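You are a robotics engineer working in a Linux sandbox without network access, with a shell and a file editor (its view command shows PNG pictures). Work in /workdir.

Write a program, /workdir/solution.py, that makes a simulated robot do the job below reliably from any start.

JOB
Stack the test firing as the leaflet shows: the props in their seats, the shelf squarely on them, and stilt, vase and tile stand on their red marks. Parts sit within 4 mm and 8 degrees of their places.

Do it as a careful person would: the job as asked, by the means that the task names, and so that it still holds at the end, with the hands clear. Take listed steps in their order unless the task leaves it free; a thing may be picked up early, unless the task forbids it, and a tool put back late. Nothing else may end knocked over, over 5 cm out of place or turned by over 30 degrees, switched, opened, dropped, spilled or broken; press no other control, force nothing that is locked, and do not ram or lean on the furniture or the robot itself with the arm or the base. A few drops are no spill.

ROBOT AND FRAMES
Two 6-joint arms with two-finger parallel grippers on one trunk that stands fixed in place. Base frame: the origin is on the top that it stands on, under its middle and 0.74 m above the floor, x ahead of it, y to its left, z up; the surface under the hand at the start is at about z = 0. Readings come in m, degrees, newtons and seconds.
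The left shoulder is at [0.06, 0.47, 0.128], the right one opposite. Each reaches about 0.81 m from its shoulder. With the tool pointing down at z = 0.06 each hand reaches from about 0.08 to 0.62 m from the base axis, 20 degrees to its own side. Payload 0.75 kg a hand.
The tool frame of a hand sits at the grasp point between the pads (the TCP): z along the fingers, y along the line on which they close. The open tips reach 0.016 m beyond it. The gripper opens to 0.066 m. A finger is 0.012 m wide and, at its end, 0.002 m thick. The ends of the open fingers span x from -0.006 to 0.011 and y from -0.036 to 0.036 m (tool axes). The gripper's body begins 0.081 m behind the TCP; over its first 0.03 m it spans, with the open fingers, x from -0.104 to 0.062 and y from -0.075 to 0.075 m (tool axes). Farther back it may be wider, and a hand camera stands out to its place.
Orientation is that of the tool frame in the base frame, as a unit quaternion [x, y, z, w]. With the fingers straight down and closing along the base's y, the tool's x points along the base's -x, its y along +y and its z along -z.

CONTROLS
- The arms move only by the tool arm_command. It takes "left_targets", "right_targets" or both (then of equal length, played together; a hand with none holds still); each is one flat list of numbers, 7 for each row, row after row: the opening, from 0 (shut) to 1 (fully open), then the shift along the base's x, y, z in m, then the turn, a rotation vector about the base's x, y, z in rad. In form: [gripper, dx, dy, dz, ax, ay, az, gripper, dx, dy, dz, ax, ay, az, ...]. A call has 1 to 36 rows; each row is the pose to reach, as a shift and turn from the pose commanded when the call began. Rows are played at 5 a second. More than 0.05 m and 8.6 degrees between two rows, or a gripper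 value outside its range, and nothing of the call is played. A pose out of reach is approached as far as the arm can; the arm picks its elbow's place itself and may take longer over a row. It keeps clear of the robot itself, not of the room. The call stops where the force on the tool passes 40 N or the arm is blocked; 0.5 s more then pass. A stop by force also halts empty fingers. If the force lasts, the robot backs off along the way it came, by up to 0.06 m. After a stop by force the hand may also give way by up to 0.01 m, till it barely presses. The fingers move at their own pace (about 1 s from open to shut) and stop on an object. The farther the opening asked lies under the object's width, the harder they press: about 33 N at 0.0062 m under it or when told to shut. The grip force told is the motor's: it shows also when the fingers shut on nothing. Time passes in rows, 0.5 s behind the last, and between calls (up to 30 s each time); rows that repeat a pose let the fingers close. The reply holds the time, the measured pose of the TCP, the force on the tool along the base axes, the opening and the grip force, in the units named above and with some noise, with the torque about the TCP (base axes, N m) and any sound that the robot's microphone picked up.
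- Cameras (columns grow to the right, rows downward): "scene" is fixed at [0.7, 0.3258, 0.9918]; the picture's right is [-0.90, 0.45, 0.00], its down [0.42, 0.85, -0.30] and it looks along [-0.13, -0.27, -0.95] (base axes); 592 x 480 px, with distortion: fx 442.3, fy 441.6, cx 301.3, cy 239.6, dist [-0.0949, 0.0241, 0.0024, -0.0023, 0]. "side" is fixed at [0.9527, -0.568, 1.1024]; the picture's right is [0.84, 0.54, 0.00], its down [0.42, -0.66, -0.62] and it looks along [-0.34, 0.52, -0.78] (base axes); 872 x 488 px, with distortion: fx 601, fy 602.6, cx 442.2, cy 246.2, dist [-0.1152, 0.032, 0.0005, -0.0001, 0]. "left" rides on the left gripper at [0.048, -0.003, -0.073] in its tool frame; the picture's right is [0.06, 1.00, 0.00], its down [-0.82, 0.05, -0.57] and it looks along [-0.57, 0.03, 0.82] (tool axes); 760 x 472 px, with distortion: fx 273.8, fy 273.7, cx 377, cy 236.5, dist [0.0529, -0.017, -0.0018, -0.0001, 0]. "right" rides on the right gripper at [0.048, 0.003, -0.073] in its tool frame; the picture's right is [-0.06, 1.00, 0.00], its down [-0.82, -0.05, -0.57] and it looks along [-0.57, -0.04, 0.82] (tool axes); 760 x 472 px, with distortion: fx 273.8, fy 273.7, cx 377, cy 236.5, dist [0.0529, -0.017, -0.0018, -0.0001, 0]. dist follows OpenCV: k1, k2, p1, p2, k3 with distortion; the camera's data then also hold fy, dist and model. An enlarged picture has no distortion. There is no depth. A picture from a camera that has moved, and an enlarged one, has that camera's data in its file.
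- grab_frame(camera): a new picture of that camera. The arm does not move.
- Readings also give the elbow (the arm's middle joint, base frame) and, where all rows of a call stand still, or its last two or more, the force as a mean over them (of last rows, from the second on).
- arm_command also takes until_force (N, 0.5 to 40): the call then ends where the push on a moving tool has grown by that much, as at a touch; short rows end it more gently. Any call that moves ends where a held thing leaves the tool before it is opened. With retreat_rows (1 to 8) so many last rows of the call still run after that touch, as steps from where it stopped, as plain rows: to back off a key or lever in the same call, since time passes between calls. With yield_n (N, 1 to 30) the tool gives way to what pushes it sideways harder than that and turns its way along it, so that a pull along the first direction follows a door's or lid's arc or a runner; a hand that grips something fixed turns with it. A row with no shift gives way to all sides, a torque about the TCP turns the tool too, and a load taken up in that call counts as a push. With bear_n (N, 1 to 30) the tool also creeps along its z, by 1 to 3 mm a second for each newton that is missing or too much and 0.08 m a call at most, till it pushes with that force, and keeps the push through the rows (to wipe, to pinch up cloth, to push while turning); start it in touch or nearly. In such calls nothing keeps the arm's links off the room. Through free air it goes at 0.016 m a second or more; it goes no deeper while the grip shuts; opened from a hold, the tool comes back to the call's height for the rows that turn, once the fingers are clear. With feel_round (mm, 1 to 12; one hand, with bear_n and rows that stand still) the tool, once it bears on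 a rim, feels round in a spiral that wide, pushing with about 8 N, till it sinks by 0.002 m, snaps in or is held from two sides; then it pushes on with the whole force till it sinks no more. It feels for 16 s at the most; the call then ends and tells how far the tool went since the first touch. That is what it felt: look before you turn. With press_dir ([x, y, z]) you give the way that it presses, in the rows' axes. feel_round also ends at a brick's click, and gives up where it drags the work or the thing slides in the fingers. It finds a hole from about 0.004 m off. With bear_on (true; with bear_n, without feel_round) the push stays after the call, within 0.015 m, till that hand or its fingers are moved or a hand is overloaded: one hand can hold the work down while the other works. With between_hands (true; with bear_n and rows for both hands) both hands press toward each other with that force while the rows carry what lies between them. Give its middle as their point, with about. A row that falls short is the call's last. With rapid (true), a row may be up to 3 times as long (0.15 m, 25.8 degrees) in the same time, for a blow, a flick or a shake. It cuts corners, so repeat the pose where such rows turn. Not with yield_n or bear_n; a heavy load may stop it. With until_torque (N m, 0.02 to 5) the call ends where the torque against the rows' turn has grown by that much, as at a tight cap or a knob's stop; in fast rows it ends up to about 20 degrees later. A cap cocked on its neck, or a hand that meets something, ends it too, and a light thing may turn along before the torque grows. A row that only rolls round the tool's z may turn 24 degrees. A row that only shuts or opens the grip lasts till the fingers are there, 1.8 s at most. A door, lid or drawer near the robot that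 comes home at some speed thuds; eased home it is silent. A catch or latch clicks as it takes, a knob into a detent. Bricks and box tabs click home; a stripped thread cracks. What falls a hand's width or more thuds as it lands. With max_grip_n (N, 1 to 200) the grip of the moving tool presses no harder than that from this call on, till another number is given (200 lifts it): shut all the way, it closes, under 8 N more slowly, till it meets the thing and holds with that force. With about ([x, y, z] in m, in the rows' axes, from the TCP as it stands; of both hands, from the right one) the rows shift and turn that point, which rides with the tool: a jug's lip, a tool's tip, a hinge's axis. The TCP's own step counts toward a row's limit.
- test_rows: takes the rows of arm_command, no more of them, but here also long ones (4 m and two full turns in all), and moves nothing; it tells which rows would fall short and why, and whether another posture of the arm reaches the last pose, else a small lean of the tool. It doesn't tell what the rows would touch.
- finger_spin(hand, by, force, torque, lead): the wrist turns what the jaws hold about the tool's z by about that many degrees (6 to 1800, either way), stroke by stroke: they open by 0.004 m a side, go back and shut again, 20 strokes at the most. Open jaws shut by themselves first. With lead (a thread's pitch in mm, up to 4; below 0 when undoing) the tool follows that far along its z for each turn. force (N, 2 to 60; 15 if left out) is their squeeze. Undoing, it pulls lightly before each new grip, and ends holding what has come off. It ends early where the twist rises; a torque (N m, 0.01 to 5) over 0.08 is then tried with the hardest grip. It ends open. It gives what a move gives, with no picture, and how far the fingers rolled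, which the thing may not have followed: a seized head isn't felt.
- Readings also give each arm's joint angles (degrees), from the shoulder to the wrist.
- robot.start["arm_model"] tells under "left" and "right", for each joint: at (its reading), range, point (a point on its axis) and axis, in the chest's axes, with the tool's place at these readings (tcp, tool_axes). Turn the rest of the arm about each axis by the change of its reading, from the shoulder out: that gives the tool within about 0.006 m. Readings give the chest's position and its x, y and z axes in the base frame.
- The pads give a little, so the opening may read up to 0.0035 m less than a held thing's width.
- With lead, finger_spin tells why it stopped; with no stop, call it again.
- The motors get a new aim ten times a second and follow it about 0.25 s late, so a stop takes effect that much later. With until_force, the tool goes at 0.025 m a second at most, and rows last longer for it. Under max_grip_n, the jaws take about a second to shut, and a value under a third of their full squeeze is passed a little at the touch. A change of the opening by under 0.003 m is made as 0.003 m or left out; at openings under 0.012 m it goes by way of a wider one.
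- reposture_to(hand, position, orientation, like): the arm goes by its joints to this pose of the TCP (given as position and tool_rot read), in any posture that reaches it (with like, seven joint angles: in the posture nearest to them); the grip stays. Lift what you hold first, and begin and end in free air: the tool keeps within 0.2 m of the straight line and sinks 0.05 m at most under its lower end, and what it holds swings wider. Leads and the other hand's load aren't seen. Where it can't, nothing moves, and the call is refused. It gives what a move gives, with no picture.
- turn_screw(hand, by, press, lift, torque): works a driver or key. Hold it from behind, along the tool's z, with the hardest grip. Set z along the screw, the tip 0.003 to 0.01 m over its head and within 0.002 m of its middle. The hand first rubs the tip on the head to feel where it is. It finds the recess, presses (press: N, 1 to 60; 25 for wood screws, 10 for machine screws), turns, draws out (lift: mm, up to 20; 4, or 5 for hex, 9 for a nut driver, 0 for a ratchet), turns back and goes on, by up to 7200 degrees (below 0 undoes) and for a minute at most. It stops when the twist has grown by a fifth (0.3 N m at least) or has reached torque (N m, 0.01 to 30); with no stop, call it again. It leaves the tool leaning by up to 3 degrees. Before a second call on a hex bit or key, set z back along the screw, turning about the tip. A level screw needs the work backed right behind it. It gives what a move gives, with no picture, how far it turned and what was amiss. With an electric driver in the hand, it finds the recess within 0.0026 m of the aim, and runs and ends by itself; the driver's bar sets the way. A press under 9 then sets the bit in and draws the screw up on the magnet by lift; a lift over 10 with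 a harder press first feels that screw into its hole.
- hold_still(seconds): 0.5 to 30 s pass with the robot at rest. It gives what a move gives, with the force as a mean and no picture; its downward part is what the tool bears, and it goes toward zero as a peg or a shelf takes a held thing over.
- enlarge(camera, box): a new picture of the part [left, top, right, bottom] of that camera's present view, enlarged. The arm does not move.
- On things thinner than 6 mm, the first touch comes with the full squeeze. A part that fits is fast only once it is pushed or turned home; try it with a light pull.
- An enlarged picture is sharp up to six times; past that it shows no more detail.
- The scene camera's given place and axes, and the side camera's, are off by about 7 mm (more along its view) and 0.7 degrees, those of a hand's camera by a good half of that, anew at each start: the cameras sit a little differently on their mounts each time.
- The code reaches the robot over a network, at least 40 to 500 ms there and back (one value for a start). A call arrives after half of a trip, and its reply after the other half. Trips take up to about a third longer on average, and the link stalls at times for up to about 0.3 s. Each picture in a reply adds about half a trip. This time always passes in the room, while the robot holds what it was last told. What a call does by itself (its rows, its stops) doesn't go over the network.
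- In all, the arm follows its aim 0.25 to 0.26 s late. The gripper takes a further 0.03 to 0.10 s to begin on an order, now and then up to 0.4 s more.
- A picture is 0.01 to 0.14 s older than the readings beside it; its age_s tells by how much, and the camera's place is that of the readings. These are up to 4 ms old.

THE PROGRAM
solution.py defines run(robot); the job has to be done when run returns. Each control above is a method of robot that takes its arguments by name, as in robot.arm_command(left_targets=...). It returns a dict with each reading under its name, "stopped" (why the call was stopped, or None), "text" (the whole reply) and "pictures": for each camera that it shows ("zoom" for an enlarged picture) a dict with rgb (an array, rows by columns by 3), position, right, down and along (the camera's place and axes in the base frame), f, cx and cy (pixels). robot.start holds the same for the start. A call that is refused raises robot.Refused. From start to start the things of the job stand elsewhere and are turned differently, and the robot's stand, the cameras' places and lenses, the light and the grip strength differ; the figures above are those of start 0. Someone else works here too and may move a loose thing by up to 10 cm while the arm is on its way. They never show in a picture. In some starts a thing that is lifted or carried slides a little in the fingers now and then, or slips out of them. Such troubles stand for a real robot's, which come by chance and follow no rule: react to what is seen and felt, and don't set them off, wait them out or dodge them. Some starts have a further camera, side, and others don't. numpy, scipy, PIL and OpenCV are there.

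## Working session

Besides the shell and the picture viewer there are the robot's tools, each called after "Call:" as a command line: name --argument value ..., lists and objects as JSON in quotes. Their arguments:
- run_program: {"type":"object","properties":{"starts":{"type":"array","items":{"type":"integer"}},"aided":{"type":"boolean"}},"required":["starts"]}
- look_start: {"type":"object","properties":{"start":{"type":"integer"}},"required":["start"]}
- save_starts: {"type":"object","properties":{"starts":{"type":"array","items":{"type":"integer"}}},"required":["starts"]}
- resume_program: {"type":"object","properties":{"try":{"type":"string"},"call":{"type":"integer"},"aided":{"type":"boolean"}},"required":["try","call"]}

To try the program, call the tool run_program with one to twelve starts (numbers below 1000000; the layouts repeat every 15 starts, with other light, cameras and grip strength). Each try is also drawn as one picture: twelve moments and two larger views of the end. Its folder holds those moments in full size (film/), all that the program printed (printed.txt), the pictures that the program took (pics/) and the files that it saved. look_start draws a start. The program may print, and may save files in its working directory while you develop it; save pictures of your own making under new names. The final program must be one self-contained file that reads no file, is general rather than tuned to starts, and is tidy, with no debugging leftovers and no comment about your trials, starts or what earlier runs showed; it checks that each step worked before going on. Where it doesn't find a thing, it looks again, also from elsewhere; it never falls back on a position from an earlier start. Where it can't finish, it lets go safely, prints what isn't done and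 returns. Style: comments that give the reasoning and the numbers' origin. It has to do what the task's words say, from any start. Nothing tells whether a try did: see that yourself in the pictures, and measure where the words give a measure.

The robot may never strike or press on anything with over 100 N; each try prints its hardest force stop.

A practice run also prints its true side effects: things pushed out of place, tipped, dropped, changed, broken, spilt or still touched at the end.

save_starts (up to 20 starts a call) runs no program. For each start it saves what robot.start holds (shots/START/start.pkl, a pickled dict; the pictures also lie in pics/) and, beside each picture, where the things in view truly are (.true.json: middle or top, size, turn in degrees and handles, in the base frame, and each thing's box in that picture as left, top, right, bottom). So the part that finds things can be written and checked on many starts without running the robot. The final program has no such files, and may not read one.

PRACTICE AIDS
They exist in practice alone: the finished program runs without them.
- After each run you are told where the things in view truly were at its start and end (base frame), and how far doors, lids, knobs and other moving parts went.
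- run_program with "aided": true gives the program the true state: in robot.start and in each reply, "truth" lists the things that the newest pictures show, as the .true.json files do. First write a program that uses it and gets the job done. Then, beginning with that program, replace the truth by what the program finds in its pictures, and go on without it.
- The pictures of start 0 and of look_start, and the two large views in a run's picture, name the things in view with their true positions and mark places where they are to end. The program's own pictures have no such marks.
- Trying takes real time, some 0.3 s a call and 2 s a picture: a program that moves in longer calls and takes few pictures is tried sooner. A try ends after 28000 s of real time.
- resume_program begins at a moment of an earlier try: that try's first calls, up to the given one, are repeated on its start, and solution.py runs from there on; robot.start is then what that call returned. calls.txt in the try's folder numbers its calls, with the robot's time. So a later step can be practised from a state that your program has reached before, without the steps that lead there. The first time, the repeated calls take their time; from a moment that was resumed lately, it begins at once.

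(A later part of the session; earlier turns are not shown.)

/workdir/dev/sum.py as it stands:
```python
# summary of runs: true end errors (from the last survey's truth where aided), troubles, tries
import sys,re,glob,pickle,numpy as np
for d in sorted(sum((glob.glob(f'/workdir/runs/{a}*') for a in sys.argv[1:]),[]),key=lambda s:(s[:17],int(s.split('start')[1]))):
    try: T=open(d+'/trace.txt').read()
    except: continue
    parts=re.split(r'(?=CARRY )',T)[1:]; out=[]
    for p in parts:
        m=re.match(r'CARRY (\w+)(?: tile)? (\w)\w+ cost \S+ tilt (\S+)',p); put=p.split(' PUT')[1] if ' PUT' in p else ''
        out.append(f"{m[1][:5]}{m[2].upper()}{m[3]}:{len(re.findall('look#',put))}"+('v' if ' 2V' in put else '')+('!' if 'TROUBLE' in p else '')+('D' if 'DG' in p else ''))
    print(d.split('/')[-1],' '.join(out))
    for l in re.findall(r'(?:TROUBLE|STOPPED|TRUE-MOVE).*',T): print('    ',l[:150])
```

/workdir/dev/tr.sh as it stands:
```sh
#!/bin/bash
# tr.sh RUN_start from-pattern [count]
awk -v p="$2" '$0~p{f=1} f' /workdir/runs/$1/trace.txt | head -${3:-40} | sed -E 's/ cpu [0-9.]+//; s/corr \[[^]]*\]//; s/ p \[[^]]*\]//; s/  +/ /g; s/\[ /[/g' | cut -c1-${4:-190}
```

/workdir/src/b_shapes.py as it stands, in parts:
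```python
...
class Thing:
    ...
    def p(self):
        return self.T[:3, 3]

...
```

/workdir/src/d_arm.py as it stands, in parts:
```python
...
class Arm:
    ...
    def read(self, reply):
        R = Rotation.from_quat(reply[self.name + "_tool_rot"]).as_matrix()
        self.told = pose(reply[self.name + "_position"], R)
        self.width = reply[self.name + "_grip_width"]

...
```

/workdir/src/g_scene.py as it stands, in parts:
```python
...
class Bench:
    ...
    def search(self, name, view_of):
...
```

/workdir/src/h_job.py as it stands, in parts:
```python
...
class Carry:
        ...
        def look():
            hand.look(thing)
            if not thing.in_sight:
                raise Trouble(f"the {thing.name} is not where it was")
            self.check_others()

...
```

```bash
cd /workdir; python dev/sum.py 033 | uniq -c | cut -c1-170; grep -h mount runs/033*/trace.txt | tr '\n' ' '; dev/tr.sh 033_start36 "CARRY bowl" 48 170 | tail -38 | grep -v "^ slide"
```

```text
      1 033_start20 stiltL0:4v bowlL10:4v propR20:4 propL10:8D propR30:24v propR30:7 shelfL10:5v vaseR40:4v standR50:5v greenL30:5v blueR60:5v
      1      TRUE-MOVE tile stand [0.48 0.09 0.12] yaw 90.0 tilt 0 t 774
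      1 033_start23 stiltL0:7 bowlL10:5v propR20:4 propL-20:8v propR30:17vD propR30:8 shelfL-10:4v vaseR40:6v standR50:11v greenR60:7v blueR60:6v
      1 033_start29 stiltL-10:4v bowlL-10:4v propR20:4 propL20:6 propR30:13vD propR30:7v shelfL-10:6vD vaseR40:6v standR50:0! standR50:4v greenR70:5v blueR60:10v
      1      STOPPED time: 639.4
      1      TROUBLE the right arm stopped: stopped in row 7 (right hand): the held thing left the tool; the commanded pose is now the measured one
      1      TRUE-MOVE tile stand [0.47 0.09 0.12] yaw 90.0 tilt 0 t 824
      1 033_start36 stiltL0:4 bowlL-10:36!
      1      TROUBLE the bowl is not between the fingers
      9      TROUBLE the stilt is nowhere in sight
  mount left 1.00   mount right 1.00   mount left 0.96   mount right 1.00   mount left 1.00   mount right 1.00   mount left 0.98   mount right 1.00  look#15 t138 l sh 0.97 | bowl 201 1.00 e [-0.7 0.6 0. ] 0.0 tl 0 
 PUT call 68
 travel left [46.89 34.41 62.02 -7.14 76.54 -139.56] miss [0.21 -0.39 0.06 0.12 0.18 -0.13] w 52.0 F [0.5 -0.7 2.4]
TROUBLE the bowl is not between the fingers
 press -3.4 Fz 3.1
 press -4.0 Fz 1.9
 press -4.6 Fz 1.5
 press -4.2 Fz 2.2
 press -3.0 Fz 2.0
 press -3.6 Fz 3.2
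 press -0.4 Fz 9.0
 press -0.3 Fz 12.5
 press 0.0 Fz 14.4
 press 0.0 Fz 16.3
 fingers 66 -> 66.0 moved [-0.3 -0.7 0.2 -0.12 0.01 0.1 ] F [2.1 -1.4 1.7]
 travel left [-17.74 -18.34 107.16 0. 91.18 -17.74] miss [-1.7 -0.9 2.1 0.11 -0.92 0.23] w 66.0 F [4.9 1.3 2.7]
SURVEY#2 z16 missing ['stilt'] new ['bowl'] bowl[15. -3.3]
 travel left [22.23 21.5 64.43 2.66 104.16 24.88] miss [1.27 -1.19 -5. 0.21 0.49 0.06] w 66.0 F [-8.6 3.3 -3.6]
 look#16 t204 l sh 0.82 | bowl 201 1.00 e [-2.3 3.2 22.2] 0.0 tl 0 LOW bowl:122:0.14
 travel left [31.95 32.84 53.07 -1.2 94.96 33.99] miss [1.34 0.35 -0.73 0.13 -0.07 -0.19] w 66.0 F [-7.4 4.6 -2.2]
 look#17 t211 l sh 0.76 | bowl 201 1.00 e [-2.3 3.2 22.2] 0.0 tl 0 LOW bowl:94:0.06
 travel left [-17.74 -18.34 107.16 0. 91.18 -17.74] miss [-1.8 -0.2 2.5 -0.11 -0.34 -0.11] w 66.0 F [4.8 0.7 2.8]
 travel right [20.78 17.35 70.64 2.96 97.09 24.47] miss [0.38 -1.8 -1.83 0.05 0.36 0.13] w 66.0 F [-6.9 -3.8 -4.2]
 look#18 t227 r sh 0.84 | bowl 201 1.00 e [-2.3 3.2 22.2] 0.0 tl 0 
 travel right [30.76 27.62 61.55 -0.57 86.5 34.05] miss [0.54 0.32 1.16 -0.01 0.18 0.07] w 66.0 F [-8.1 -4.6 -2.6]
 look#19 t232 r sh 0.96 | bowl 201 1.00 e [-2.3 3.2 22.2] 0.0 tl 0 
 travel right [-17.74 -18.34 107.16 0. 91.18 -17.74] miss [0. -0.2 1.1 -0.11 -0.34 0.23] w 66.0 F [3.9 -0.1 2.3]
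TROUBLE the stilt is nowhere in sight
SURVEY#3 z15 missing ['stilt'] new [] bowl[14.8 -3.2]
 travel left [22.27 21.57 64.33 2.6 104.21 24.92] miss [0.99 0.36 -2.64 0.16 0.15 0.17] w 66.0 F [-7.3 3.5 -4.2]
 look#20 t262 l sh 0.82 | bowl 201 1.00 e [-2.3 3.2 22.2] 0.0 tl 0 LOW bowl:123:0.12
 travel left [31.94 32.87 52.96 -1.25 95.07 33.99] miss [-0.59 -1. -2.28 0.18 -0.07 -0.21] w 66.0 F [-9.1 6.2 -3.7]
 look#21 t269 l sh 0.76 | bowl 201 1.00 e [-2.3 3.2 22.2] 0.0 tl 0 LOW bowl:97:0.04
 travel left [-17.74 -18.34 107.16 0. 91.18 -17.74] miss [0.5 -0.8 3.3 -0.11 -0.23 0.23] w 66.0 F [4.8 0.2 2.8]
 travel right [20.74 17.37 70.58 2.99 97.1 24.4 ] miss [0.14 1.19 -2.17 -0.01 -0.07 0.09] w 66.0 F [-7.5 -3.1 -4.1]
 look#22 t285 r sh 0.87 | bowl 201 1.00 e [-2.3 3.2 22.2] 0.0 tl 0 
```

```bash
cd /workdir; cat > dev/pt.py <<'E'
# compact view of a carry: pt.py RUN_startN k   (k-th carry)
import sys,re
for arg in sys.argv[1:]:
    run,k=arg.split(':'); p=re.split(r'(?=CARRY )',open(f'/workdir/runs/{run}/trace.txt').read())[1:][int(k)]
    print(p.split('\n')[0]); pre=''
    for l in p.split('\n')[1:]:
        l=re.sub(r'\[ ','[',re.sub(r' +',' ',l))
        if 'press' in l: pre+=' P'+l.split('Fz')[1]
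        elif 'slide' in l: m=re.search(r'slide \[(.*?)\].*Fz (.*)',l); pre=' dz %s F%s'%(m[1].split()[2],m[2])
        elif 'look#' in l:
            m=re.search(r'look(#\d+) \S+ \w sh (\S+)( \dV)?.*\| \D+ (\d+ \S+)(.*)',l)
            if m and ('off' in l or len(sys.argv)==2): print(m[1],m[2],(m[3] or '').strip(),m[4],re.sub(r'(off \[\S+ \S+ \S+)[^]]*\]',r'\1]',re.sub(r'\] \S+ tl',']tl',m[5]))[:90],pre)
            pre=''
        elif 'fingers' in l: print(re.search(r'fingers \S+ -> \S+',l)[0])
        elif re.search('TROUBLE|TRUE',l): print(l[:100])
E
python dev/pt.py 033_start20:4; grep -A8 "CARRY bowl" runs/033_start36/trace.txt | head -1; grep "fingers 0" runs/033_start36/trace.txt | cut -c1-30
```

```text
CARRY prop right cost 0.4 tilt 30 w 25 call 165 t 292
fingers 43 -> 43.5
#38 0.96  98 0.93  e [0.5 -0.3 0.1]tl 0  
#39 0.95  112 0.89  e [0.7 -0.5 0.1]tl 0   dz 0.5 F-2.4
fingers 0 -> 24.3
#40 0.94  97 0.87  e [0.7 -0.9 0.1]tl 1   dz -10.1 F2.3
#41 0.86 2V 96 0.97  e [-0. 0.5 -0.4]tl 0 off [-2. 1.5 26.6]   dz 22. F-3.3
#42 0.80 2V 97 0.93  e [0.1 0.6 -0. ]tl 0 off [0.1 -0.3 10.]   dz -15.6 F1.6
#43 0.78 2V 78 0.96  e [-0.5 0.7 -0.2]tl 0 off [-0.4 0.8 -0.2]   dz -10. F5.6 P 6.2
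#44 0.82 2V 96 0.98  e [0.2 0.2 0.1]tl 1 off [0. -1. 11.1]   dz -1.6 F-0.4
#45 0.81 2V 97 0.94  e [0.1 0.3 -0.5]tl 0 off [0.3 1.6 2.5]   dz -11.1 F5.5 P 7.0
#46 0.81 2V 96 0.97  e [-0.6 -0. -0.2]tl 1 off [-1.8 -0. 9.8]   dz -9.9 F0.4
#47 0.80 2V 97 0.96  e [0.3 1. -0.5]tl 1 off [0.4 -1. 7.5]   dz -5.1 F1.3
#48 0.79 2V 95 0.94  e [0.2 0.8 -0.7]tl 0 off [-0.5 1. 1.3]   dz -7.5 F2.8 P 2.1
#49 0.82 2V 96 0.97  e [0.4 0.8 -0.7]tl 1 off [-1.6 -0.3 9.3]   dz -7.8 F0.8
#50 0.82 2V 96 0.95  e [-0.3 0.3 -0.6]tl 0 off [0.8 0.4 13.4]   dz -10.1 F1.8
#51 0.79 2V 96 0.92  e [0.1 0.2 -0.1]tl 0 off [0.4 0.5 0.9]   dz -13.4 F2.0 P 2.0
#52 0.82 2V 96 0.96  e [-0.1 0.9 0.1]tl 0 off [-0.1 1.2 13.1]   dz -7.7 F1.4
#53 0.81 2V 97 0.95  e [0.3 0.7 -0.6]tl 0 off [-1.6 2. 3.4]   dz -13. F5.8 P 6.4
#54 0.82 2V 96 0.97  e [-0.7 0.8 -0.6]tl 1 off [-0.7 -0.3 11.4]   dz -8.8 F1.7
#55 0.81 2V 96 0.92  e [-0.5 0.4 0.1]tl 0 off [0.6 -0.4 3.1]   dz -11.4 F0.8 P 1.5
#56 0.81 2V 96 0.98  e [0. 0.2 -0.3]tl 1 off [1.8 -0.8 10.7]   dz -10.1 F0.2
#57 0.82 2V 97 0.96  e [-0.7 0.9 -0.7]tl 0 off [-0.7 0.9 10.3]   dz -6.3 F0.3
#58 0.78 2V 96 0.82  e [-0.1 0.6 -0.4]tl 0 off [0. -0.2 2.6]   dz -10.3 F0.4 P 0.2
#59 0.82 2V 96 0.95  e [-0.1 0. -0.2]tl 0 off [-0. 0.2 14.8]   dz -5. F1.9
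#60 0.79 1V 95 0.84  e [0. -0.2 0. ]tl 0 off [0.1 0. 2.]   dz -14.8 F1.6 P 2.7
#61 0.83 2V 96 0.97  e [0. 0.8 0.2]tl 1 off [-1. 2.2 13.2]   dz -7.6 F2.8
#62 0.82 2V 96 0.96  e [0.1 0.5 -0.2]tl 0 off [-0.9 0.6 12.8]   dz -8. F1.7
#63 0.78 2V 78 0.91  e [-0.7 0.4 -0.3]tl 0 off [-0.6 0.6 -0.3]   dz -12.8 F1.4 P 3.9
fingers 43 -> 43.2
#64 0.81  83 0.96  e [0.1 0.5 -0.3]tl 0   dz 30.1 F0.3
CARRY bowl left cost 0.0 tilt -10 w 57 call 57 t 117
  fingers 0 -> 41.9 moved [-0.
  fingers 0 -> 53.2 moved [-0.
```

```bash
cd /workdir && wc -l src/*.py && cat src/a_head.py src/b_shapes.py
```

```text
  103 src/a_head.py
  281 src/b_shapes.py
  314 src/c_vision.py
  175 src/d_arm.py
  287 src/e_hand.py
  137 src/f_plan.py
  255 src/g_scene.py
  342 src/h_job.py
 1894 total
"""Stack the test firing as its leaflet shows.

The leaflet's order is: stilt on the slab's red ring, bowl on the stilt, three
props in their seats, shelf on the props, vase on the shelf's red ring, stand on
its red oblong, and the two tiles in the stand.

The arms are soft and their readings are off by degrees, while seats and slots
leave about a millimetre. So every move is steered by the hand's own camera,
which sees fingers, part and target in one picture.
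"""
import collections
import contextlib
import functools
import itertools

import cv2
import numpy as np
from scipy.linalg import block_diag
from scipy.spatial.transform import Rotation

MM = 1e-3
DEG = np.pi / 180
UP = np.array([0.0, 0.0, 1.0])


class Trouble(Exception):
    """A step did not go as planned, and the robot has to look again."""


# ---------------------------------------------------------------------------
# Poses are 4 x 4 matrices, in metres. A step is a shift and a rotation vector.
# ---------------------------------------------------------------------------
def pose(p=(0, 0, 0), R=None):
    T = np.eye(4)
    T[:3, 3] = p
    if R is not None:
        T[:3, :3] = R
    return T


def inv(T):
    return pose(-T[:3, :3].T @ T[:3, 3], T[:3, :3].T)


def apply(T, points):
    return np.asarray(points) @ T[:3, :3].T + T[:3, 3]


def turn(rotvec):
    return Rotation.from_rotvec(rotvec).as_matrix()


def rot_y(a):
    c, s = np.cos(a), np.sin(a)
    return np.array([[c, 0, s], [0, 1, 0], [-s, 0, c]])


def rot_z(a):
    c, s = np.cos(a), np.sin(a)
    return np.array([[c, -s, 0], [s, c, 0], [0, 0, 1]])


def nudged(T, step):
    """T shifted by step[:3] and turned about its own origin by step[3:]."""
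    return pose(T[:3, 3] + step[:3], turn(step[3:]) @ T[:3, :3])


def step_between(A, B):
    """The step that nudges A onto B."""
    spin = Rotation.from_matrix(B[:3, :3] @ A[:3, :3].T).as_rotvec()
    return np.r_[B[:3, 3] - A[:3, 3], spin]


def shifted(T, shift):
    return pose(T[:3, 3] + shift, T[:3, :3])


def spun(T, angle):
    """T turned about the vertical through its origin."""
    return pose(T[:3, 3], rot_z(angle) @ T[:3, :3])


def yaw_of(T):
    return np.arctan2(T[1, 0] - T[0, 1], T[0, 0] + T[1, 1])


def lean_of(T):
    return np.arccos(np.clip(T[2, 2], -1, 1))


def wrap(a, period=2 * np.pi):
    return (a + period / 2) % period - period / 2


def norm(v):
    return np.linalg.norm(v, axis=-1)


def doubt(across, up, lean, yaw):
    """The covariance of a step, from standard deviations in mm and degrees."""
    return np.diag([across * MM] * 2 + [up * MM] + [lean * DEG] * 2 + [yaw * DEG]) ** 2


# ---------------------------------------------------------------------------
# Shapes. Sizes are in mm, measured in enlarged pictures of the parts. Each
# shape has its origin in the middle of its foot.
# ---------------------------------------------------------------------------
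# Typical RGB of each surface. Only the way the colour changes across an edge
# is used, so the light and a camera's colour cast matter little.
PAINTS = dict(
    table=(205, 170, 120), board=(108, 82, 63), wood=(190, 155, 100),
    slab=(222, 205, 162), slab_side=(165, 148, 115), band=(55, 48, 42),
    seat=(175, 155, 118), red=(135, 58, 36), wash=(228, 218, 200),
    clay=(210, 165, 112), clay_side=(178, 128, 80), hole=(60, 42, 28),
    stilt=(222, 210, 188), stilt_side=(175, 160, 135), pink=(205, 105, 110),
    pink_inside=(115, 48, 58), yellow=(205, 165, 35), brick=(175, 78, 44),
    slot=(60, 22, 13), green=(95, 155, 95), blue=(85, 110, 180),
    paper=(205, 198, 185), black=(25, 22, 20), room=(140, 130, 115))
PAINT_NAMES = list(PAINTS)
MARK_WIDTH = 1.6 * MM


def circle(r, x=0, y=0, n=32):
    a = np.arange(n) * 2 * np.pi / n
    return np.c_[x + r * np.cos(a), y + r * np.sin(a)]


def oblong(half_x, half_y, x=0, y=0, cut=0):
    """An anticlockwise outline, with its corners cut off if asked."""
    if cut:
        half = [(half_x, half_y - cut), (half_x - cut, half_y),
                (cut - half_x, half_y), (-half_x, half_y - cut)]
    else:
        half = [(half_x, half_y), (-half_x, half_y)]
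    return np.r_[np.array(half), -np.array(half)] + (x, y)


def at_height(outline, z):
    return np.c_[outline, np.full(len(outline), z)]


class Shape:
    """Painted triangles and red lines to see it by, and solids to keep clear of.

    `period` is the turn about the vertical after which it looks the same; a
    round shape has 0.
    """

    def __init__(self, period=360):
        self.period = period * DEG
        self.points, self.faces, self.paints, self.lifts = [], [], [], []
        self.marks, self.solids = np.zeros((0, 2, 3)), np.zeros((0, 7))

    def _add(self, points, faces, paints, lift=0.0):
        self.faces += list(np.add(faces, len(self.points)))
        self.points += list(points * MM)
        self.paints += [PAINT_NAMES.index(paint) for paint in paints]
        self.lifts += [lift] * len(faces)
        return self

    def loft(self, rings, paints):
        """A body through (outline, z) rings. Paints run from the foot to the top,
        and a body that closes on itself has no top."""
        n = len(rings[0][0])
        fan = np.array([(0, i, i + 1) for i in range(1, n - 1)])
        band = np.array([face for i in range(n) for j in [(i + 1) % n]
                         for face in ((i, j, j + n), (i, j + n, i + n))])
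        parts = [(band + k * n, paints[k]) for k in range(len(rings) - 1)]
        if len(paints) == len(rings):
            parts += [(fan[:, ::-1], paints[0]), (fan + (len(rings) - 1) * n, paints[-1])]
        return self._add(np.vstack([at_height(*ring) for ring in rings]),
                         np.vstack([faces for faces, _ in parts]),
                         [paint for faces, paint in parts for _ in faces])

    def lathe(self, profile, paints, x=0, y=0, n=32):
        return self.loft([(circle(r, x, y, n), z) for r, z in profile], paints)

    def block(self, half_x, half_y, low, high, side, top, x=0, y=0):
        outline = oblong(half_x, half_y, x, y)
        self.solid(low, high, half_x, half_y, x=x, y=y)
        return self.loft([(outline, low), (outline, high)], [side, top])

    def opening(self, outline, z, paint):
        """A recess, drawn as a dark patch that shows through the top face."""
        fan = [(0, i, i + 1) for i in range(1, len(outline) - 1)]
        return self._add(at_height(outline, z), fan, [paint] * len(fan), lift=4.5 * MM)

    def mark(self, outline, z):
        line = at_height(outline, z) * MM
        self.marks = np.r_[self.marks, np.stack([line, np.roll(line, -1, 0)], 1)]
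        return self

    def solid(self, low, high, half_x=0, half_y=0, r=0, x=0, y=0):
        """An upright box grown sideways by r; without the box, a cylinder."""
        row = np.array([[x, y, (low + high) / 2, half_x, half_y, (high - low) / 2, r]])
        self.solids = np.r_[self.solids, row * MM]
        return self

    def done(self):
        self.points, self.faces = np.array(self.points), np.array(self.faces)
        self.paints, self.lifts = np.array(self.paints), np.array(self.lifts)
        a, b, c = self.points[self.faces].transpose(1, 0, 2)
        self.normals = np.cross(b - a, c - a)
        sides = {}
        for k, face in enumerate(self.faces.tolist()):
            for i, j in zip(face, face[1:] + face[:1]):
                sides.setdefault((min(i, j), max(i, j)), []).append(k)
        self.edges = np.array(list(sides))
        self.sides = np.array([(s[0], s[-1]) for s in sides.values()])
        self.low, self.high = self.points.min(0), self.points.max(0)
        self.middle = (self.low + self.high) / 2
        self.radius = norm(self.points - self.middle).max()
        return self

    def skin(self):
        """Points some 7 mm apart all over the surface, the corners among them."""
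        points = [self.points]
        for corners in self.points[self.faces]:
            n = int(norm(corners - np.roll(corners, 1, 0)).max() / (5 * MM)) + 1
            i, j = np.triu_indices(n + 1)
            points.append(np.c_[i, j - i, n - j] / n @ corners)
        points = np.vstack(points)
        return points[np.unique(np.round(points / (7 * MM)), axis=0, return_index=True)[1]]


def board_shape():
    shape = Shape().block(138.8, 338.9, 0, 12, "table", "board")
    shape.block(12.8, 49.5, 12, 25.7, "wood", "wood", x=-85, y=-180)  # the tiles' rack
    for y in (180, 290):  # the shelf's rests
        shape.block(47.5, 6, 12, 42, "wood", "wood", x=-62.5, y=y)
    return shape.done()


def slab_shape():
    outline = oblong(80.2, 100.1, cut=15)
    shape = Shape().loft([(outline, z) for z in (0, 5, 17.7, 30)],
                         ["slab_side", "band", "slab_side", "slab"])
    for x, y, _ in SEATS:
        shape.opening(circle(13.5, x, y), 30, "seat")
    return shape.mark(circle(24, *STILT_MARK[:2], n=48), 30).solid(0, 30, 62, 82, 18).done()


def shelf_shape():
    outline = oblong(62, 82)
    shape = Shape().loft([(outline, 0), (outline, 10)], ["clay", "wash"]).solid(0, 10, 13, 12)
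    for side in (-1, 1):
        shape.opening(oblong(12.9, 12.9, 0, 25 * side, cut=1.5), 10, "hole")
        shape.solid(0, 10, 24.5, 82, x=37.5 * side).solid(0, 10, 13, 22, y=60 * side)
    shape.mark(circle(21, *VASE_MARK[:2], n=48), 10)
    return shape.mark(oblong(15, 40, *STAND_MARK[:2]), 10).done()


def stilt_shape():
    shape = Shape(120).lathe([(21, 0), (21, 9.3), (12, 9.3), (12, 0), (21, 0)],
                             ["stilt_side", "stilt", "stilt_side", "stilt_side"])
    for x, y in -circle(16, n=3):
        shape.lathe([(3.3, 9.3), (1.4, 14)], ["stilt_side", "stilt"], x, y, n=12)
    return shape.solid(0, 9.3, r=21.3).solid(9.3, 14, r=18).done()


def stand_shape():
    shape = Shape(180).block(12.9, 37, 0, 18, "brick", "brick")
    for x, y, _ in SLOTS.values():
        shape.opening(oblong(3.95, 13.4, x, y), 17.3, "slot")
    return shape.done()


def tile_shape(glaze):
    outline = oblong(3.5, 13)
    shape = Shape(180).loft([(outline, z) for z in (0, 20.7, 50)], ["clay_side", glaze, glaze])
    return shape.solid(0, 50, 3.5, 13).done()


def finger_shape(side):
    """In tool axes, from the inner edge of the tip. The wedge has a bulge at its root."""
    sections = [(-81, -24, 19, 8, 27), (-58, -24, 26, 7.3, 27), (-44, -23, 25.5, 6, 27),
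                (-39, -21.7, 18.8, 5.4, 26.5), (16, -1.8, 8.2, -0.1, 1.55)]
    rings = [(oblong((x1 - x0) / 2, (y1 - y0) / 2, (x1 + x0) / 2, side * (y1 + y0) / 2), z)
             for z, x0, x1, y0, y1 in sections]
    return Shape().loft(rings, ["black"] * 5).done()


# Where each part's foot belongs on the thing that bears it, as the leaflet shows.
STILT_MARK, BOWL_REST = (18, 0, 30), (0, 0, 14)
SEATS = [(-47, 0, 26), (42, -62, 26), (42, 62, 26)]
SHELF_REST = (0, 0, 90)
VASE_MARK, STAND_MARK = (-37, 0, 10), (40, 0, 10)
SLOTS = {"blue tile": (0, -18, 5), "green tile": (0, 18, 5)}
# The height of each top that a part may stand on, and the places on the board.
TOPS = {"board": 12, "slab": 30, "shelf": 10, "table": 0}
SLAB_PLACE = np.array([-20, 0, 12])
RACK_SLOTS, SHELF_STORE = [(-85, -210, 17), (-85, -150, 17)], (-55, 235, 42)

SHAPES = {
    "table": Shape().block(365, 700, -20, 0, "table", "table", x=265).done(),
    "board": board_shape(),
    "slab": slab_shape(),
    "shelf": shelf_shape(),
    "stilt": stilt_shape(),
    "stand": stand_shape(),
    "blue tile": tile_shape("blue"),
    "green tile": tile_shape("green"),
    "prop": Shape(0).lathe([(11.4, 0), (12.5, 1.1), (12.5, 62.9), (11.4, 64)],
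                           ["clay_side"] * 3 + ["clay"])
                    .opening(circle(5, n=20), 64, "hole").solid(0, 64, r=12.8).done(),
    "bowl": Shape(0).lathe([(22.9, 0), (26, 4.2), (28.1, 13.7), (28.3, 25), (28.5, 36),
                            (25, 36), (25, 13), (18, 4)], ["pink"] * 5 + ["pink_inside"] * 3)
                    .solid(0, 36, r=28.5).done(),
    "vase": Shape(0).lathe([(17.6, 0), (23.9, 8.3), (26.3, 21.6), (23.4, 37.6), (12.2, 54.6),
                            (11, 62.9), (14, 70)], ["yellow"] * 7)
                    .opening(circle(9, n=20), 70, "hole")
                    .solid(0, 38, r=26.3).solid(38, 48, r=22).solid(48, 70, r=15).done(),
    # The leaflet's sheet, in axes along its slant, from the middle of its foot edge.
    "leaflet": Shape().block(151.5, 210, -2, 0, "paper", "paper", x=-151.5).done(),
}
FINGERS = {side: finger_shape(side) for side in (-1, 1)}
LEAFLET_SLANT = rot_y(61 * DEG)
# The lean of the tall parts once they have fallen over. The vase lies on its shoulder.
FALLEN = {"prop": 90, "vase": 100, "blue tile": 90, "green tile": 90}


def fallen(name):
    """The pose of a part that lies with its middle over the origin."""
    shape, R = SHAPES[name], rot_y(FALLEN[name] * DEG)
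    return pose((*-(R @ shape.middle)[:2], -(shape.points @ R[2]).min()), R)


class Thing:
    """A shape at a pose. Its doubt holds it near that pose in a fit; None fixes it."""

    def __init__(self, name, T, doubt=None, shape=None, rides=False):
        self.name, self.T, self.doubt, self.rides = name, T, doubt, rides
        self.shape = shape or SHAPES[name]
        # Of the last look: its edge points in view, and the share of them that matched.
        self.points, self.share = 0, 0.0

    @property
    def in_sight(self):
        return self.points >= 20 and self.share >= 0.45

    @property
    def gone(self):
        return self.points >= 30 and self.share < 0.25

    @property
    def upright(self):
        return lean_of(self.T) < 45 * DEG

    @property
    def p(self):
        return self.T[:3, 3]

    @property
    def middle(self):
        return apply(self.T, self.shape.middle)

    def moved_to(self, T):
        return Thing(self.name, T, self.doubt, self.shape, self.rides)

    def distances(self, points):
        """How far each point lies outside the solids (below 0 inside)."""
        solids = self.shape.solids[:, None]
        beyond = np.abs(apply(inv(self.T), points) - solids[..., :3]) - solids[..., 3:6]
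        x, y, z = beyond.transpose(2, 0, 1)
        aside = box_distance(x, y) - solids[..., 6]
        return box_distance(aside, z).min(0)


def box_distance(a, b):
    """The distance from a corner, given how far a point lies beyond its two sides."""
    return np.hypot(np.maximum(a, 0), np.maximum(b, 0)) + np.minimum(np.maximum(a, b), 0)


def clearance(points, radii, things, enough=30 * MM):
    """The least gap between some balls and the things, up to `enough`."""
    radii = np.broadcast_to(radii, len(points))
    for thing in things:
        near = norm(points - thing.middle) - radii < thing.shape.radius + max(enough, 0)
        if near.any():
            enough = min(enough, (thing.distances(points[near]) - radii[near]).min())
    return enough
```

```bash
cd /workdir && cat src/c_vision.py
```

```text
# ---------------------------------------------------------------------------
# Seeing: the shapes' edges are drawn into a picture, the real edges are sought
# beside them, and camera and things are moved till the two agree.
# ---------------------------------------------------------------------------
# Brightness, red against green and yellow against blue. The two hues count
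# double, since shade changes them less than it changes brightness.
OPPONENT = np.array([[0.33, 0.34, 0.33], [1.2, -1.2, 0], [0.6, 0.6, -1.2]], np.float32)
PAINT_HUES = np.array(list(PAINTS.values())) @ OPPONENT.T
WIDEST_SHIFT = 48
NEAR, FAR = (7, 5, 4, 3, 2, 2), (18, 13, 9, 6, 4, 3, 2, 2)  # a fit's reaches, pixels
# Shares of edge points that found their edge.
GOOD_MATCH, CLEAR_MATCH, POOR_MATCH = 0.75, 0.6, 0.4
FIXED = doubt(0.01, 0.01, 0.001, 0.001)  # a camera's place that is known


class Picture:
    """A picture with its lens. Camera axes: x right, y down, z along."""

    def __init__(self, data):
        self.rgb = data["rgb"]
        self.size = np.array(self.rgb.shape[1::-1])
        self.f = np.array([data["f"], data.get("fy", data["f"])])
        self.centre = np.array([data["cx"], data["cy"]])
        self.dist = np.array(data.get("dist", np.zeros(5)), float)
        axes = np.c_[data["right"], data["down"], data["along"]]
        self.told = pose(data["position"], Rotation.from_matrix(axes).as_matrix())
        self.hues = cv2.GaussianBlur(self.rgb.astype(np.float32) @ OPPONENT.T, (0, 0), 0.7)
        self._slopes = {}

    def pixels(self, points):
        depth = np.maximum(points[..., 2], 1e-4)
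        x, y = points[..., 0] / depth, points[..., 1] / depth
        k1, k2, p1, p2, _ = self.dist
        r2 = np.minimum(x * x + y * y, 3.0)  # the lens model ends at the corners
        gain = 1 + k1 * r2 + k2 * r2 * r2
        bent = np.stack([x * gain + 2 * p1 * x * y + p2 * (r2 + 2 * x * x),
                         y * gain + p1 * (r2 + 2 * y * y) + 2 * p2 * x * y], -1)
        return bent * self.f + self.centre

    def rays(self, pixels):
        rays = np.c_[(pixels - self.centre) / self.f, np.ones(len(pixels))]
        for _ in range(6):
            rays[:, :2] += (pixels - self.pixels(rays)) / self.f
        return rays

    def holds(self, pixels, margin=0):
        return ((pixels >= margin) & (pixels <= self.size - 1 - margin)).all(-1)

    def slopes(self, shrink):
        """The hues' slopes across and down a shrunk copy, with a border all round."""
        if shrink not in self._slopes:
            small = cv2.GaussianBlur(self.hues, (0, 0), 0.7 * shrink)[::shrink, ::shrink]
            slopes = np.dstack([cv2.Sobel(small, -1, 1, 0), cv2.Sobel(small, -1, 0, 1)]) / 8
            slopes /= norm(slopes)[..., None] + 6  # so that no one strong edge decides
            self._slopes[shrink] = np.pad(slopes, [(WIDEST_SHIFT,) * 2] * 2 + [(0, 0)])
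        return self._slopes[shrink]


# A picture, the pose expected of its camera, that pose's covariance, and balls
# (x, y, z, radius) round the robot, which may hide things.
View = collections.namedtuple("View", "picture camera cov balls", defaults=[np.zeros((0, 4))])


def cast(things, camera, rays):
    """Depth, thing and paint that each ray meets first; -1 stands for the room."""
    depth = np.full(len(rays), np.inf)
    owner, paint = np.full(len(rays), -1), np.full(len(rays), -1)
    units = rays / norm(rays)[:, None]
    for k, thing in enumerate(things):
        shape, T = thing.shape, inv(camera) @ thing.T
        near = np.flatnonzero(norm(np.cross(units, apply(T, shape.middle))) < shape.radius)
        if not len(near):
            continue
        corners = apply(T, shape.points)[shape.faces]
        front = np.flatnonzero(np.linalg.det(corners) < -1e-13)
        if not len(front):
            continue
        # A ray meets a triangle where it is a positive mix of the corners.
        unmix = np.linalg.inv(corners[front]).transpose(2, 1, 0).astype(np.float32)
        mix = rays[near].astype(np.float32) @ unmix
        with np.errstate(divide="ignore"):
            reach = np.where(mix.min(0) >= 0, 1 / mix.sum(0), np.inf)
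        face = (reach - shape.lifts[front].astype(np.float32)).argmin(1)
        reach = reach[np.arange(len(near)), face]
        wins = reach < depth[near]
        depth[near[wins]], owner[near[wins]] = reach[wins], k
        paint[near[wins]] = shape.paints[front[face[wins]]]
    return depth, owner, paint


class Edges:
    """Points along the visible edges of the watched things in one picture."""

    def __init__(self, view, camera, things, watched, spacing=5.0):
        self.picture, self.things = view.picture, things
        rows = [self._sample(things.index(thing), camera, spacing) for thing in watched]
        self.owner, self.local, self.along, self.is_mark = map(np.concatenate, zip(*rows))
        points, pixels, normals = self.place(camera)
        aside = [self.picture.rays(pixels + side * normals) for side in (-2, 2)]
        found = cast(things, camera, np.vstack([points / points[:, 2:], *aside]))
        depth, owner, paint = (a.reshape(3, -1) for a in found)
        hidden = depth[0] < points[:, 2] - 3 * MM
        # Next to a finger, a thing lies in too deep a shade to be seen.
        covered = (depth < points[:, 2] - 6 * MM) | (paint == PAINT_NAMES.index("black"))
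        hidden |= (covered & (owner != self.owner)).any(0)
        balls, units = apply(inv(camera), view.balls[:, :3]), points / norm(points)[:, None]
        hidden |= (norm(np.cross(units[:, None], balls)) < view.balls[:, 3]).any(1)
        before = np.where(self.is_mark, PAINT_NAMES.index("red"), paint[1])
        self.change = PAINT_HUES[paint[2]] - PAINT_HUES[before]
        # Against the room, or between like colours, either side may be the brighter.
        self.unsure = (paint[1:] < 0).any(0) | (norm(self.change) < 45)
        keep = ~hidden & (norm(self.change) > 15)
        for name in ("owner", "local", "along", "is_mark", "change", "unsure"):
            setattr(self, name, getattr(self, name)[keep])

    def _sample(self, k, camera, spacing):
        shape, T = self.things[k].shape, inv(camera) @ self.things[k].T
        front = ((inv(T)[:3, 3] - shape.points[shape.faces[:, 0]]) * shape.normals).sum(1) > 0
        a, b = shape.sides.T
        shows = (front[a] != front[b]) | (
            front[a] & ((a == b) | (shape.paints[a] != shape.paints[b])))
        lines = np.r_[shape.points[shape.edges[shows]], shape.marks]
        # Short pieces keep the spacing even along lines that run toward the lens.
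        count = np.ceil(norm(lines[:, 1] - lines[:, 0]) / (4 * MM) + 1e-6).astype(int)
        line = np.repeat(np.arange(len(lines)), count)
        nth = np.arange(len(line)) - np.repeat(np.cumsum(count) - count, count)
        piece = (lines[line, 1] - lines[line, 0]) / count[line, None]
        start = lines[line, 0] + piece * nth[:, None]
        ends = apply(T, np.stack([start, start + piece], 1))
        pixels = self.picture.pixels(ends)
        seen = (ends[..., 2] > 0.02).all(1) & self.picture.holds(pixels, 6).any(1)
        run = np.r_[0, np.cumsum(norm(pixels[:, 1] - pixels[:, 0]) * seen)]
        stops = np.arange(spacing / 2, run[-1], spacing)
        i = np.searchsorted(run, stops, "right") - 1
        local = start[i] + piece[i] * ((stops - run[i]) / (run[i + 1] - run[i]))[:, None]
        inside = self.picture.holds(self.picture.pixels(apply(T, local)), 6)
        i, local = i[inside], local[inside]
        return np.full(len(i), k), local, piece[i] / norm(piece[i])[:, None], line[i] >= shows.sum()

    def place(self, camera):
        """The points in the camera's axes, their pixels and the edges' normals."""
        T = (inv(camera) @ np.array([thing.T for thing in self.things]))[self.owner]
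        points = np.einsum("nij,nj->ni", T[:, :3, :3], self.local) + T[:, :3, 3]
        ahead = points + np.einsum("nij,nj->ni", T[:, :3, :3], self.along) * 1e-4
        pixels = self.picture.pixels(points)
        tangents = self.picture.pixels(ahead) - pixels
        tangents /= norm(tangents)[:, None] + 1e-12
        return points, pixels, tangents[:, ::-1] * (1, -1)

    def search(self, camera, reach):
        """Find the real edge within `reach` pixels of each point."""
        points, pixels, normals = self.place(camera)
        if not len(points):
            self.found, self.weight = pixels, np.zeros(0)
            return
        offsets = np.arange(-reach - 0.5, reach + 0.6, 0.5)
        tangents = normals[:, ::-1] * (-1, 1)

        def slope(offset):
            line = pixels[:, None] + offset[..., None] * normals[:, None]
            total = 0
            for sign, t in itertools.product((-1, 1), (-1.5, 0, 1.5)):
                at = line + 0.75 * sign * normals[:, None] + t * tangents[:, None]
                total = total + sign * cv2.remap(self.picture.hues, at.astype(np.float32), None,
                                                 cv2.INTER_LINEAR, borderMode=cv2.BORDER_REPLICATE)
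            return total / 4.5

        # A red line is two opposite edges, one line's width apart.
        half = np.maximum(0.4 * MARK_WIDTH * self.picture.f[0] / points[:, 2], 1.0) * self.is_mark
        step = slope(offsets + half[:, None])
        if self.is_mark.any():
            step[self.is_mark] = (step - slope(offsets - half[:, None]))[self.is_mark] / 2
        size = norm(step) + 1e-6
        agree = (step * self.change[:, None]).sum(2) / size / norm(self.change)[:, None]
        score = size * np.clip(1.5 * agree, 0.8 * self.unsure[:, None], 1)
        left, mid, right = score[:, :-2], score[:, 1:-1], score[:, 2:]
        peaks = np.where((mid > left) & (mid >= right), mid, 0)
        best = (np.sqrt(peaks) * np.exp(-0.5 * (offsets[1:-1] / reach) ** 2)).argmax(1)
        left, mid, right, peak = (a[np.arange(len(best)), best] for a in (left, mid, right, peaks))
        fine = np.clip(0.5 * (right - left) / np.maximum(2 * mid - left - right, 1e-6), -1, 1)
        self.found = pixels + (offsets[1:-1][best] + 0.5 * fine)[:, None] * normals
        # Grain gives slopes of about 2 a pixel, a clear edge 10 or more.
        self.weight = np.clip((peak - 2.5) / 7.5, 0, 1)

    def misses(self, camera):
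        _, pixels, normals = self.place(camera)
        return ((self.found - pixels) * normals).sum(1)

    def best_shifts(self, camera, reach, shrink, count=1):
        """(score, shift in pixels) where all points together best lie on edges."""
        _, pixels, normals = self.place(camera)
        use = ~self.is_mark & self.picture.holds(pixels, shrink)
        if use.sum() < 8:
            return []
        unit = self.change / norm(self.change)[:, None]
        expected = (normals[:, :, None] * unit[:, None]).reshape(-1, 6).astype(np.float32)
        slopes, r = self.picture.slopes(shrink), min(int(reach / shrink), WIDEST_SHIFT)
        at = np.rint(pixels[use] / shrink).astype(int) + WIDEST_SHIFT
        score = sum(slopes[v - r:v + r + 1, u - r:u + r + 1] @ e
                    for e, (u, v) in zip(expected[use], at)) / use.sum()
        v, u = np.nonzero(score >= cv2.dilate(score, np.ones((5, 5))))
        return [(score[v[k], u[k]], np.array([u[k] - r, v[k] - r]) * float(shrink))
                for k in np.argsort(-score[v, u])[:count]]


class Fit:
    """Cameras and watched things, moved till their edges match the views.

    The things themselves stay as they are: `seen` has a copy of each at its new
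    pose. Things that ride go with the first camera. `first` holds steps to set out
    with, for the cameras and then the things. Standing things stay put till the
    reach is down to `loose_within`, since they might settle on a neighbour's edge.
    """

    def __init__(self, views, things, watched, reaches, first=(), loose_within=np.inf):
        self.views, self.cameras = views, [view.camera for view in views]
        self.seen = {thing: thing.moved_to(thing.T) for thing in things}
        twins, watched = list(self.seen.values()), [self.seen[thing] for thing in watched]
        free = [twin for twin in watched if twin.doubt is not None]
        # A round thing shows no turn about its axis, so it keeps the one it has.
        stiffness = block_diag(*(np.linalg.inv(view.cov) for view in views), *(
            np.linalg.inv(twin.doubt) + (0 if twin.shape.period else 1e9) * np.outer(axis, axis)
            for twin in free for axis in [np.r_[0, 0, 0, twin.T[:3, 2]]]))
        firm = np.diag(np.repeat([0] * len(views) + [1e14 * (not twin.rides) for twin in free], 6))
        moved = np.zeros(len(stiffness))
        moved[:len(first)] = first
        self._move(moved, free)
        for n, reach in enumerate(reaches):
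            if n % 2 == 0:
                self.edges = [Edges(*pair, twins, watched) for pair in zip(views, self.cameras)]
            for edges, camera in zip(self.edges, self.cameras):
                edges.search(camera, reach)
            for _ in range(3):
                rows = [self._slopes(k, twins, free) for k in range(len(views))]
                J, miss, weight = map(np.concatenate, zip(*rows))
                # Far misses are other edges. Neighbouring points err together, so
                # each counts as 1.5 pixels of noise.
                weight = weight / (1 + (miss / (0.35 * reach)) ** 2) ** 2 / 1.5 ** 2
                H = stiffness + firm * (reach > loose_within) + J.T @ (J * weight[:, None])
                step = np.linalg.solve(H, J.T @ (miss * weight) - stiffness @ moved)
                moved += step
                self._move(step, free)
        self.camera_cov = np.linalg.inv(H)[:6, :6]
        self.good = [(np.abs(edges.misses(camera)) < 1.3) & (edges.weight > 0.1)
                     for edges, camera in zip(self.edges, self.cameras)]
        self.share = self.good[0].sum() / max(len(self.good[0]), 1)
        for thing, twin in self.seen.items():
            twin.points, twin.share = self.match(thing)

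    @property
    def camera(self):
        return self.cameras[0]

    def match(self, thing, view=0):
        """A thing's edge points in a view, and the share of them that found an edge."""
        good = self.good[view][self.edges[view].owner == list(self.seen).index(thing)]
        return len(good), good.sum() / max(len(good), 1)

    def seek(self, thing, steps, spread, margin=0.15):
        """Fit a thing anew from some steps away; keep a match that is better by a margin."""
        twin = self.seen[thing]
        others = [other for other in self.seen.values() if other is not twin]
        views = [view._replace(camera=camera, cov=FIXED)
                 for view, camera in zip(self.views, self.cameras)]

        def fitted(step, doubt, reaches):
            guess = Thing(thing.name, twin.T, doubt, thing.shape)
            fit = Fit(views, others + [guess], [guess], reaches, np.r_[[0] * 6 * len(views), step])
            good = np.concatenate(fit.good)
            return good.sum() / (len(good) + 10), fit.seen[guess]

        options = [(fitted([], None, NEAR[-1:])[0] + margin, twin)]
        options += [fitted(step, spread, FAR) for step in steps]
        self.seen[thing] = max(options, key=lambda option: option[0])[1]

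    def _move(self, step, free):
        steps, before = step.reshape(-1, 6), self.camera
        self.cameras = [nudged(*pair) for pair in zip(self.cameras, steps)]
        for twin, part in zip(free, steps[len(self.cameras):]):
            twin.T = nudged(twin.T, part)
        for twin in self.seen.values():
            if twin.rides:
                twin.T = self.camera @ inv(before) @ twin.T

    def _slopes(self, view, twins, free):
        """How a view's misses change with the steps; the misses; and their weights."""
        edges, camera = self.edges[view], self.cameras[view]
        points, pixels, normals = edges.place(camera)
        pull = np.c_[normals, -(normals * points[:, :2]).sum(1) / points[:, 2]]
        pull = (pull * edges.picture.f[0] / points[:, 2:]) @ camera[:3, :3].T
        world = apply(camera, points)

        def about(T, part):
            return np.c_[pull, np.cross(world - T[:3, 3], pull)] * part[:, None]

        rides = np.array([float(twin.rides) for twin in twins])[edges.owner]
        columns = [about(T, rides * (k == 0) - (k == view)) for k, T in enumerate(self.cameras)]
        columns += [about(twin.T, edges.owner == twins.index(twin)) for twin in free]
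        return np.hstack(columns), ((edges.found - pixels) * normals).sum(1), edges.weight


def swung(picture, camera, shift):
    """The camera, turned so that what it sees moves by so many pixels."""
    return camera @ pose(R=turn([shift[1] / picture.f[1], -shift[0] / picture.f[0], 0]))


def slid(picture, camera, thing, shift):
    """The thing's pose, moved level so that it shows so many pixels aside."""
    pixel = picture.pixels(apply(inv(camera), thing.middle)) + shift
    ray = camera[:3, :3] @ picture.rays(pixel[None])[0]
    way = camera[:3, 3] - thing.middle
    return shifted(thing.T, way - ray * way[2] / ray[2])
```

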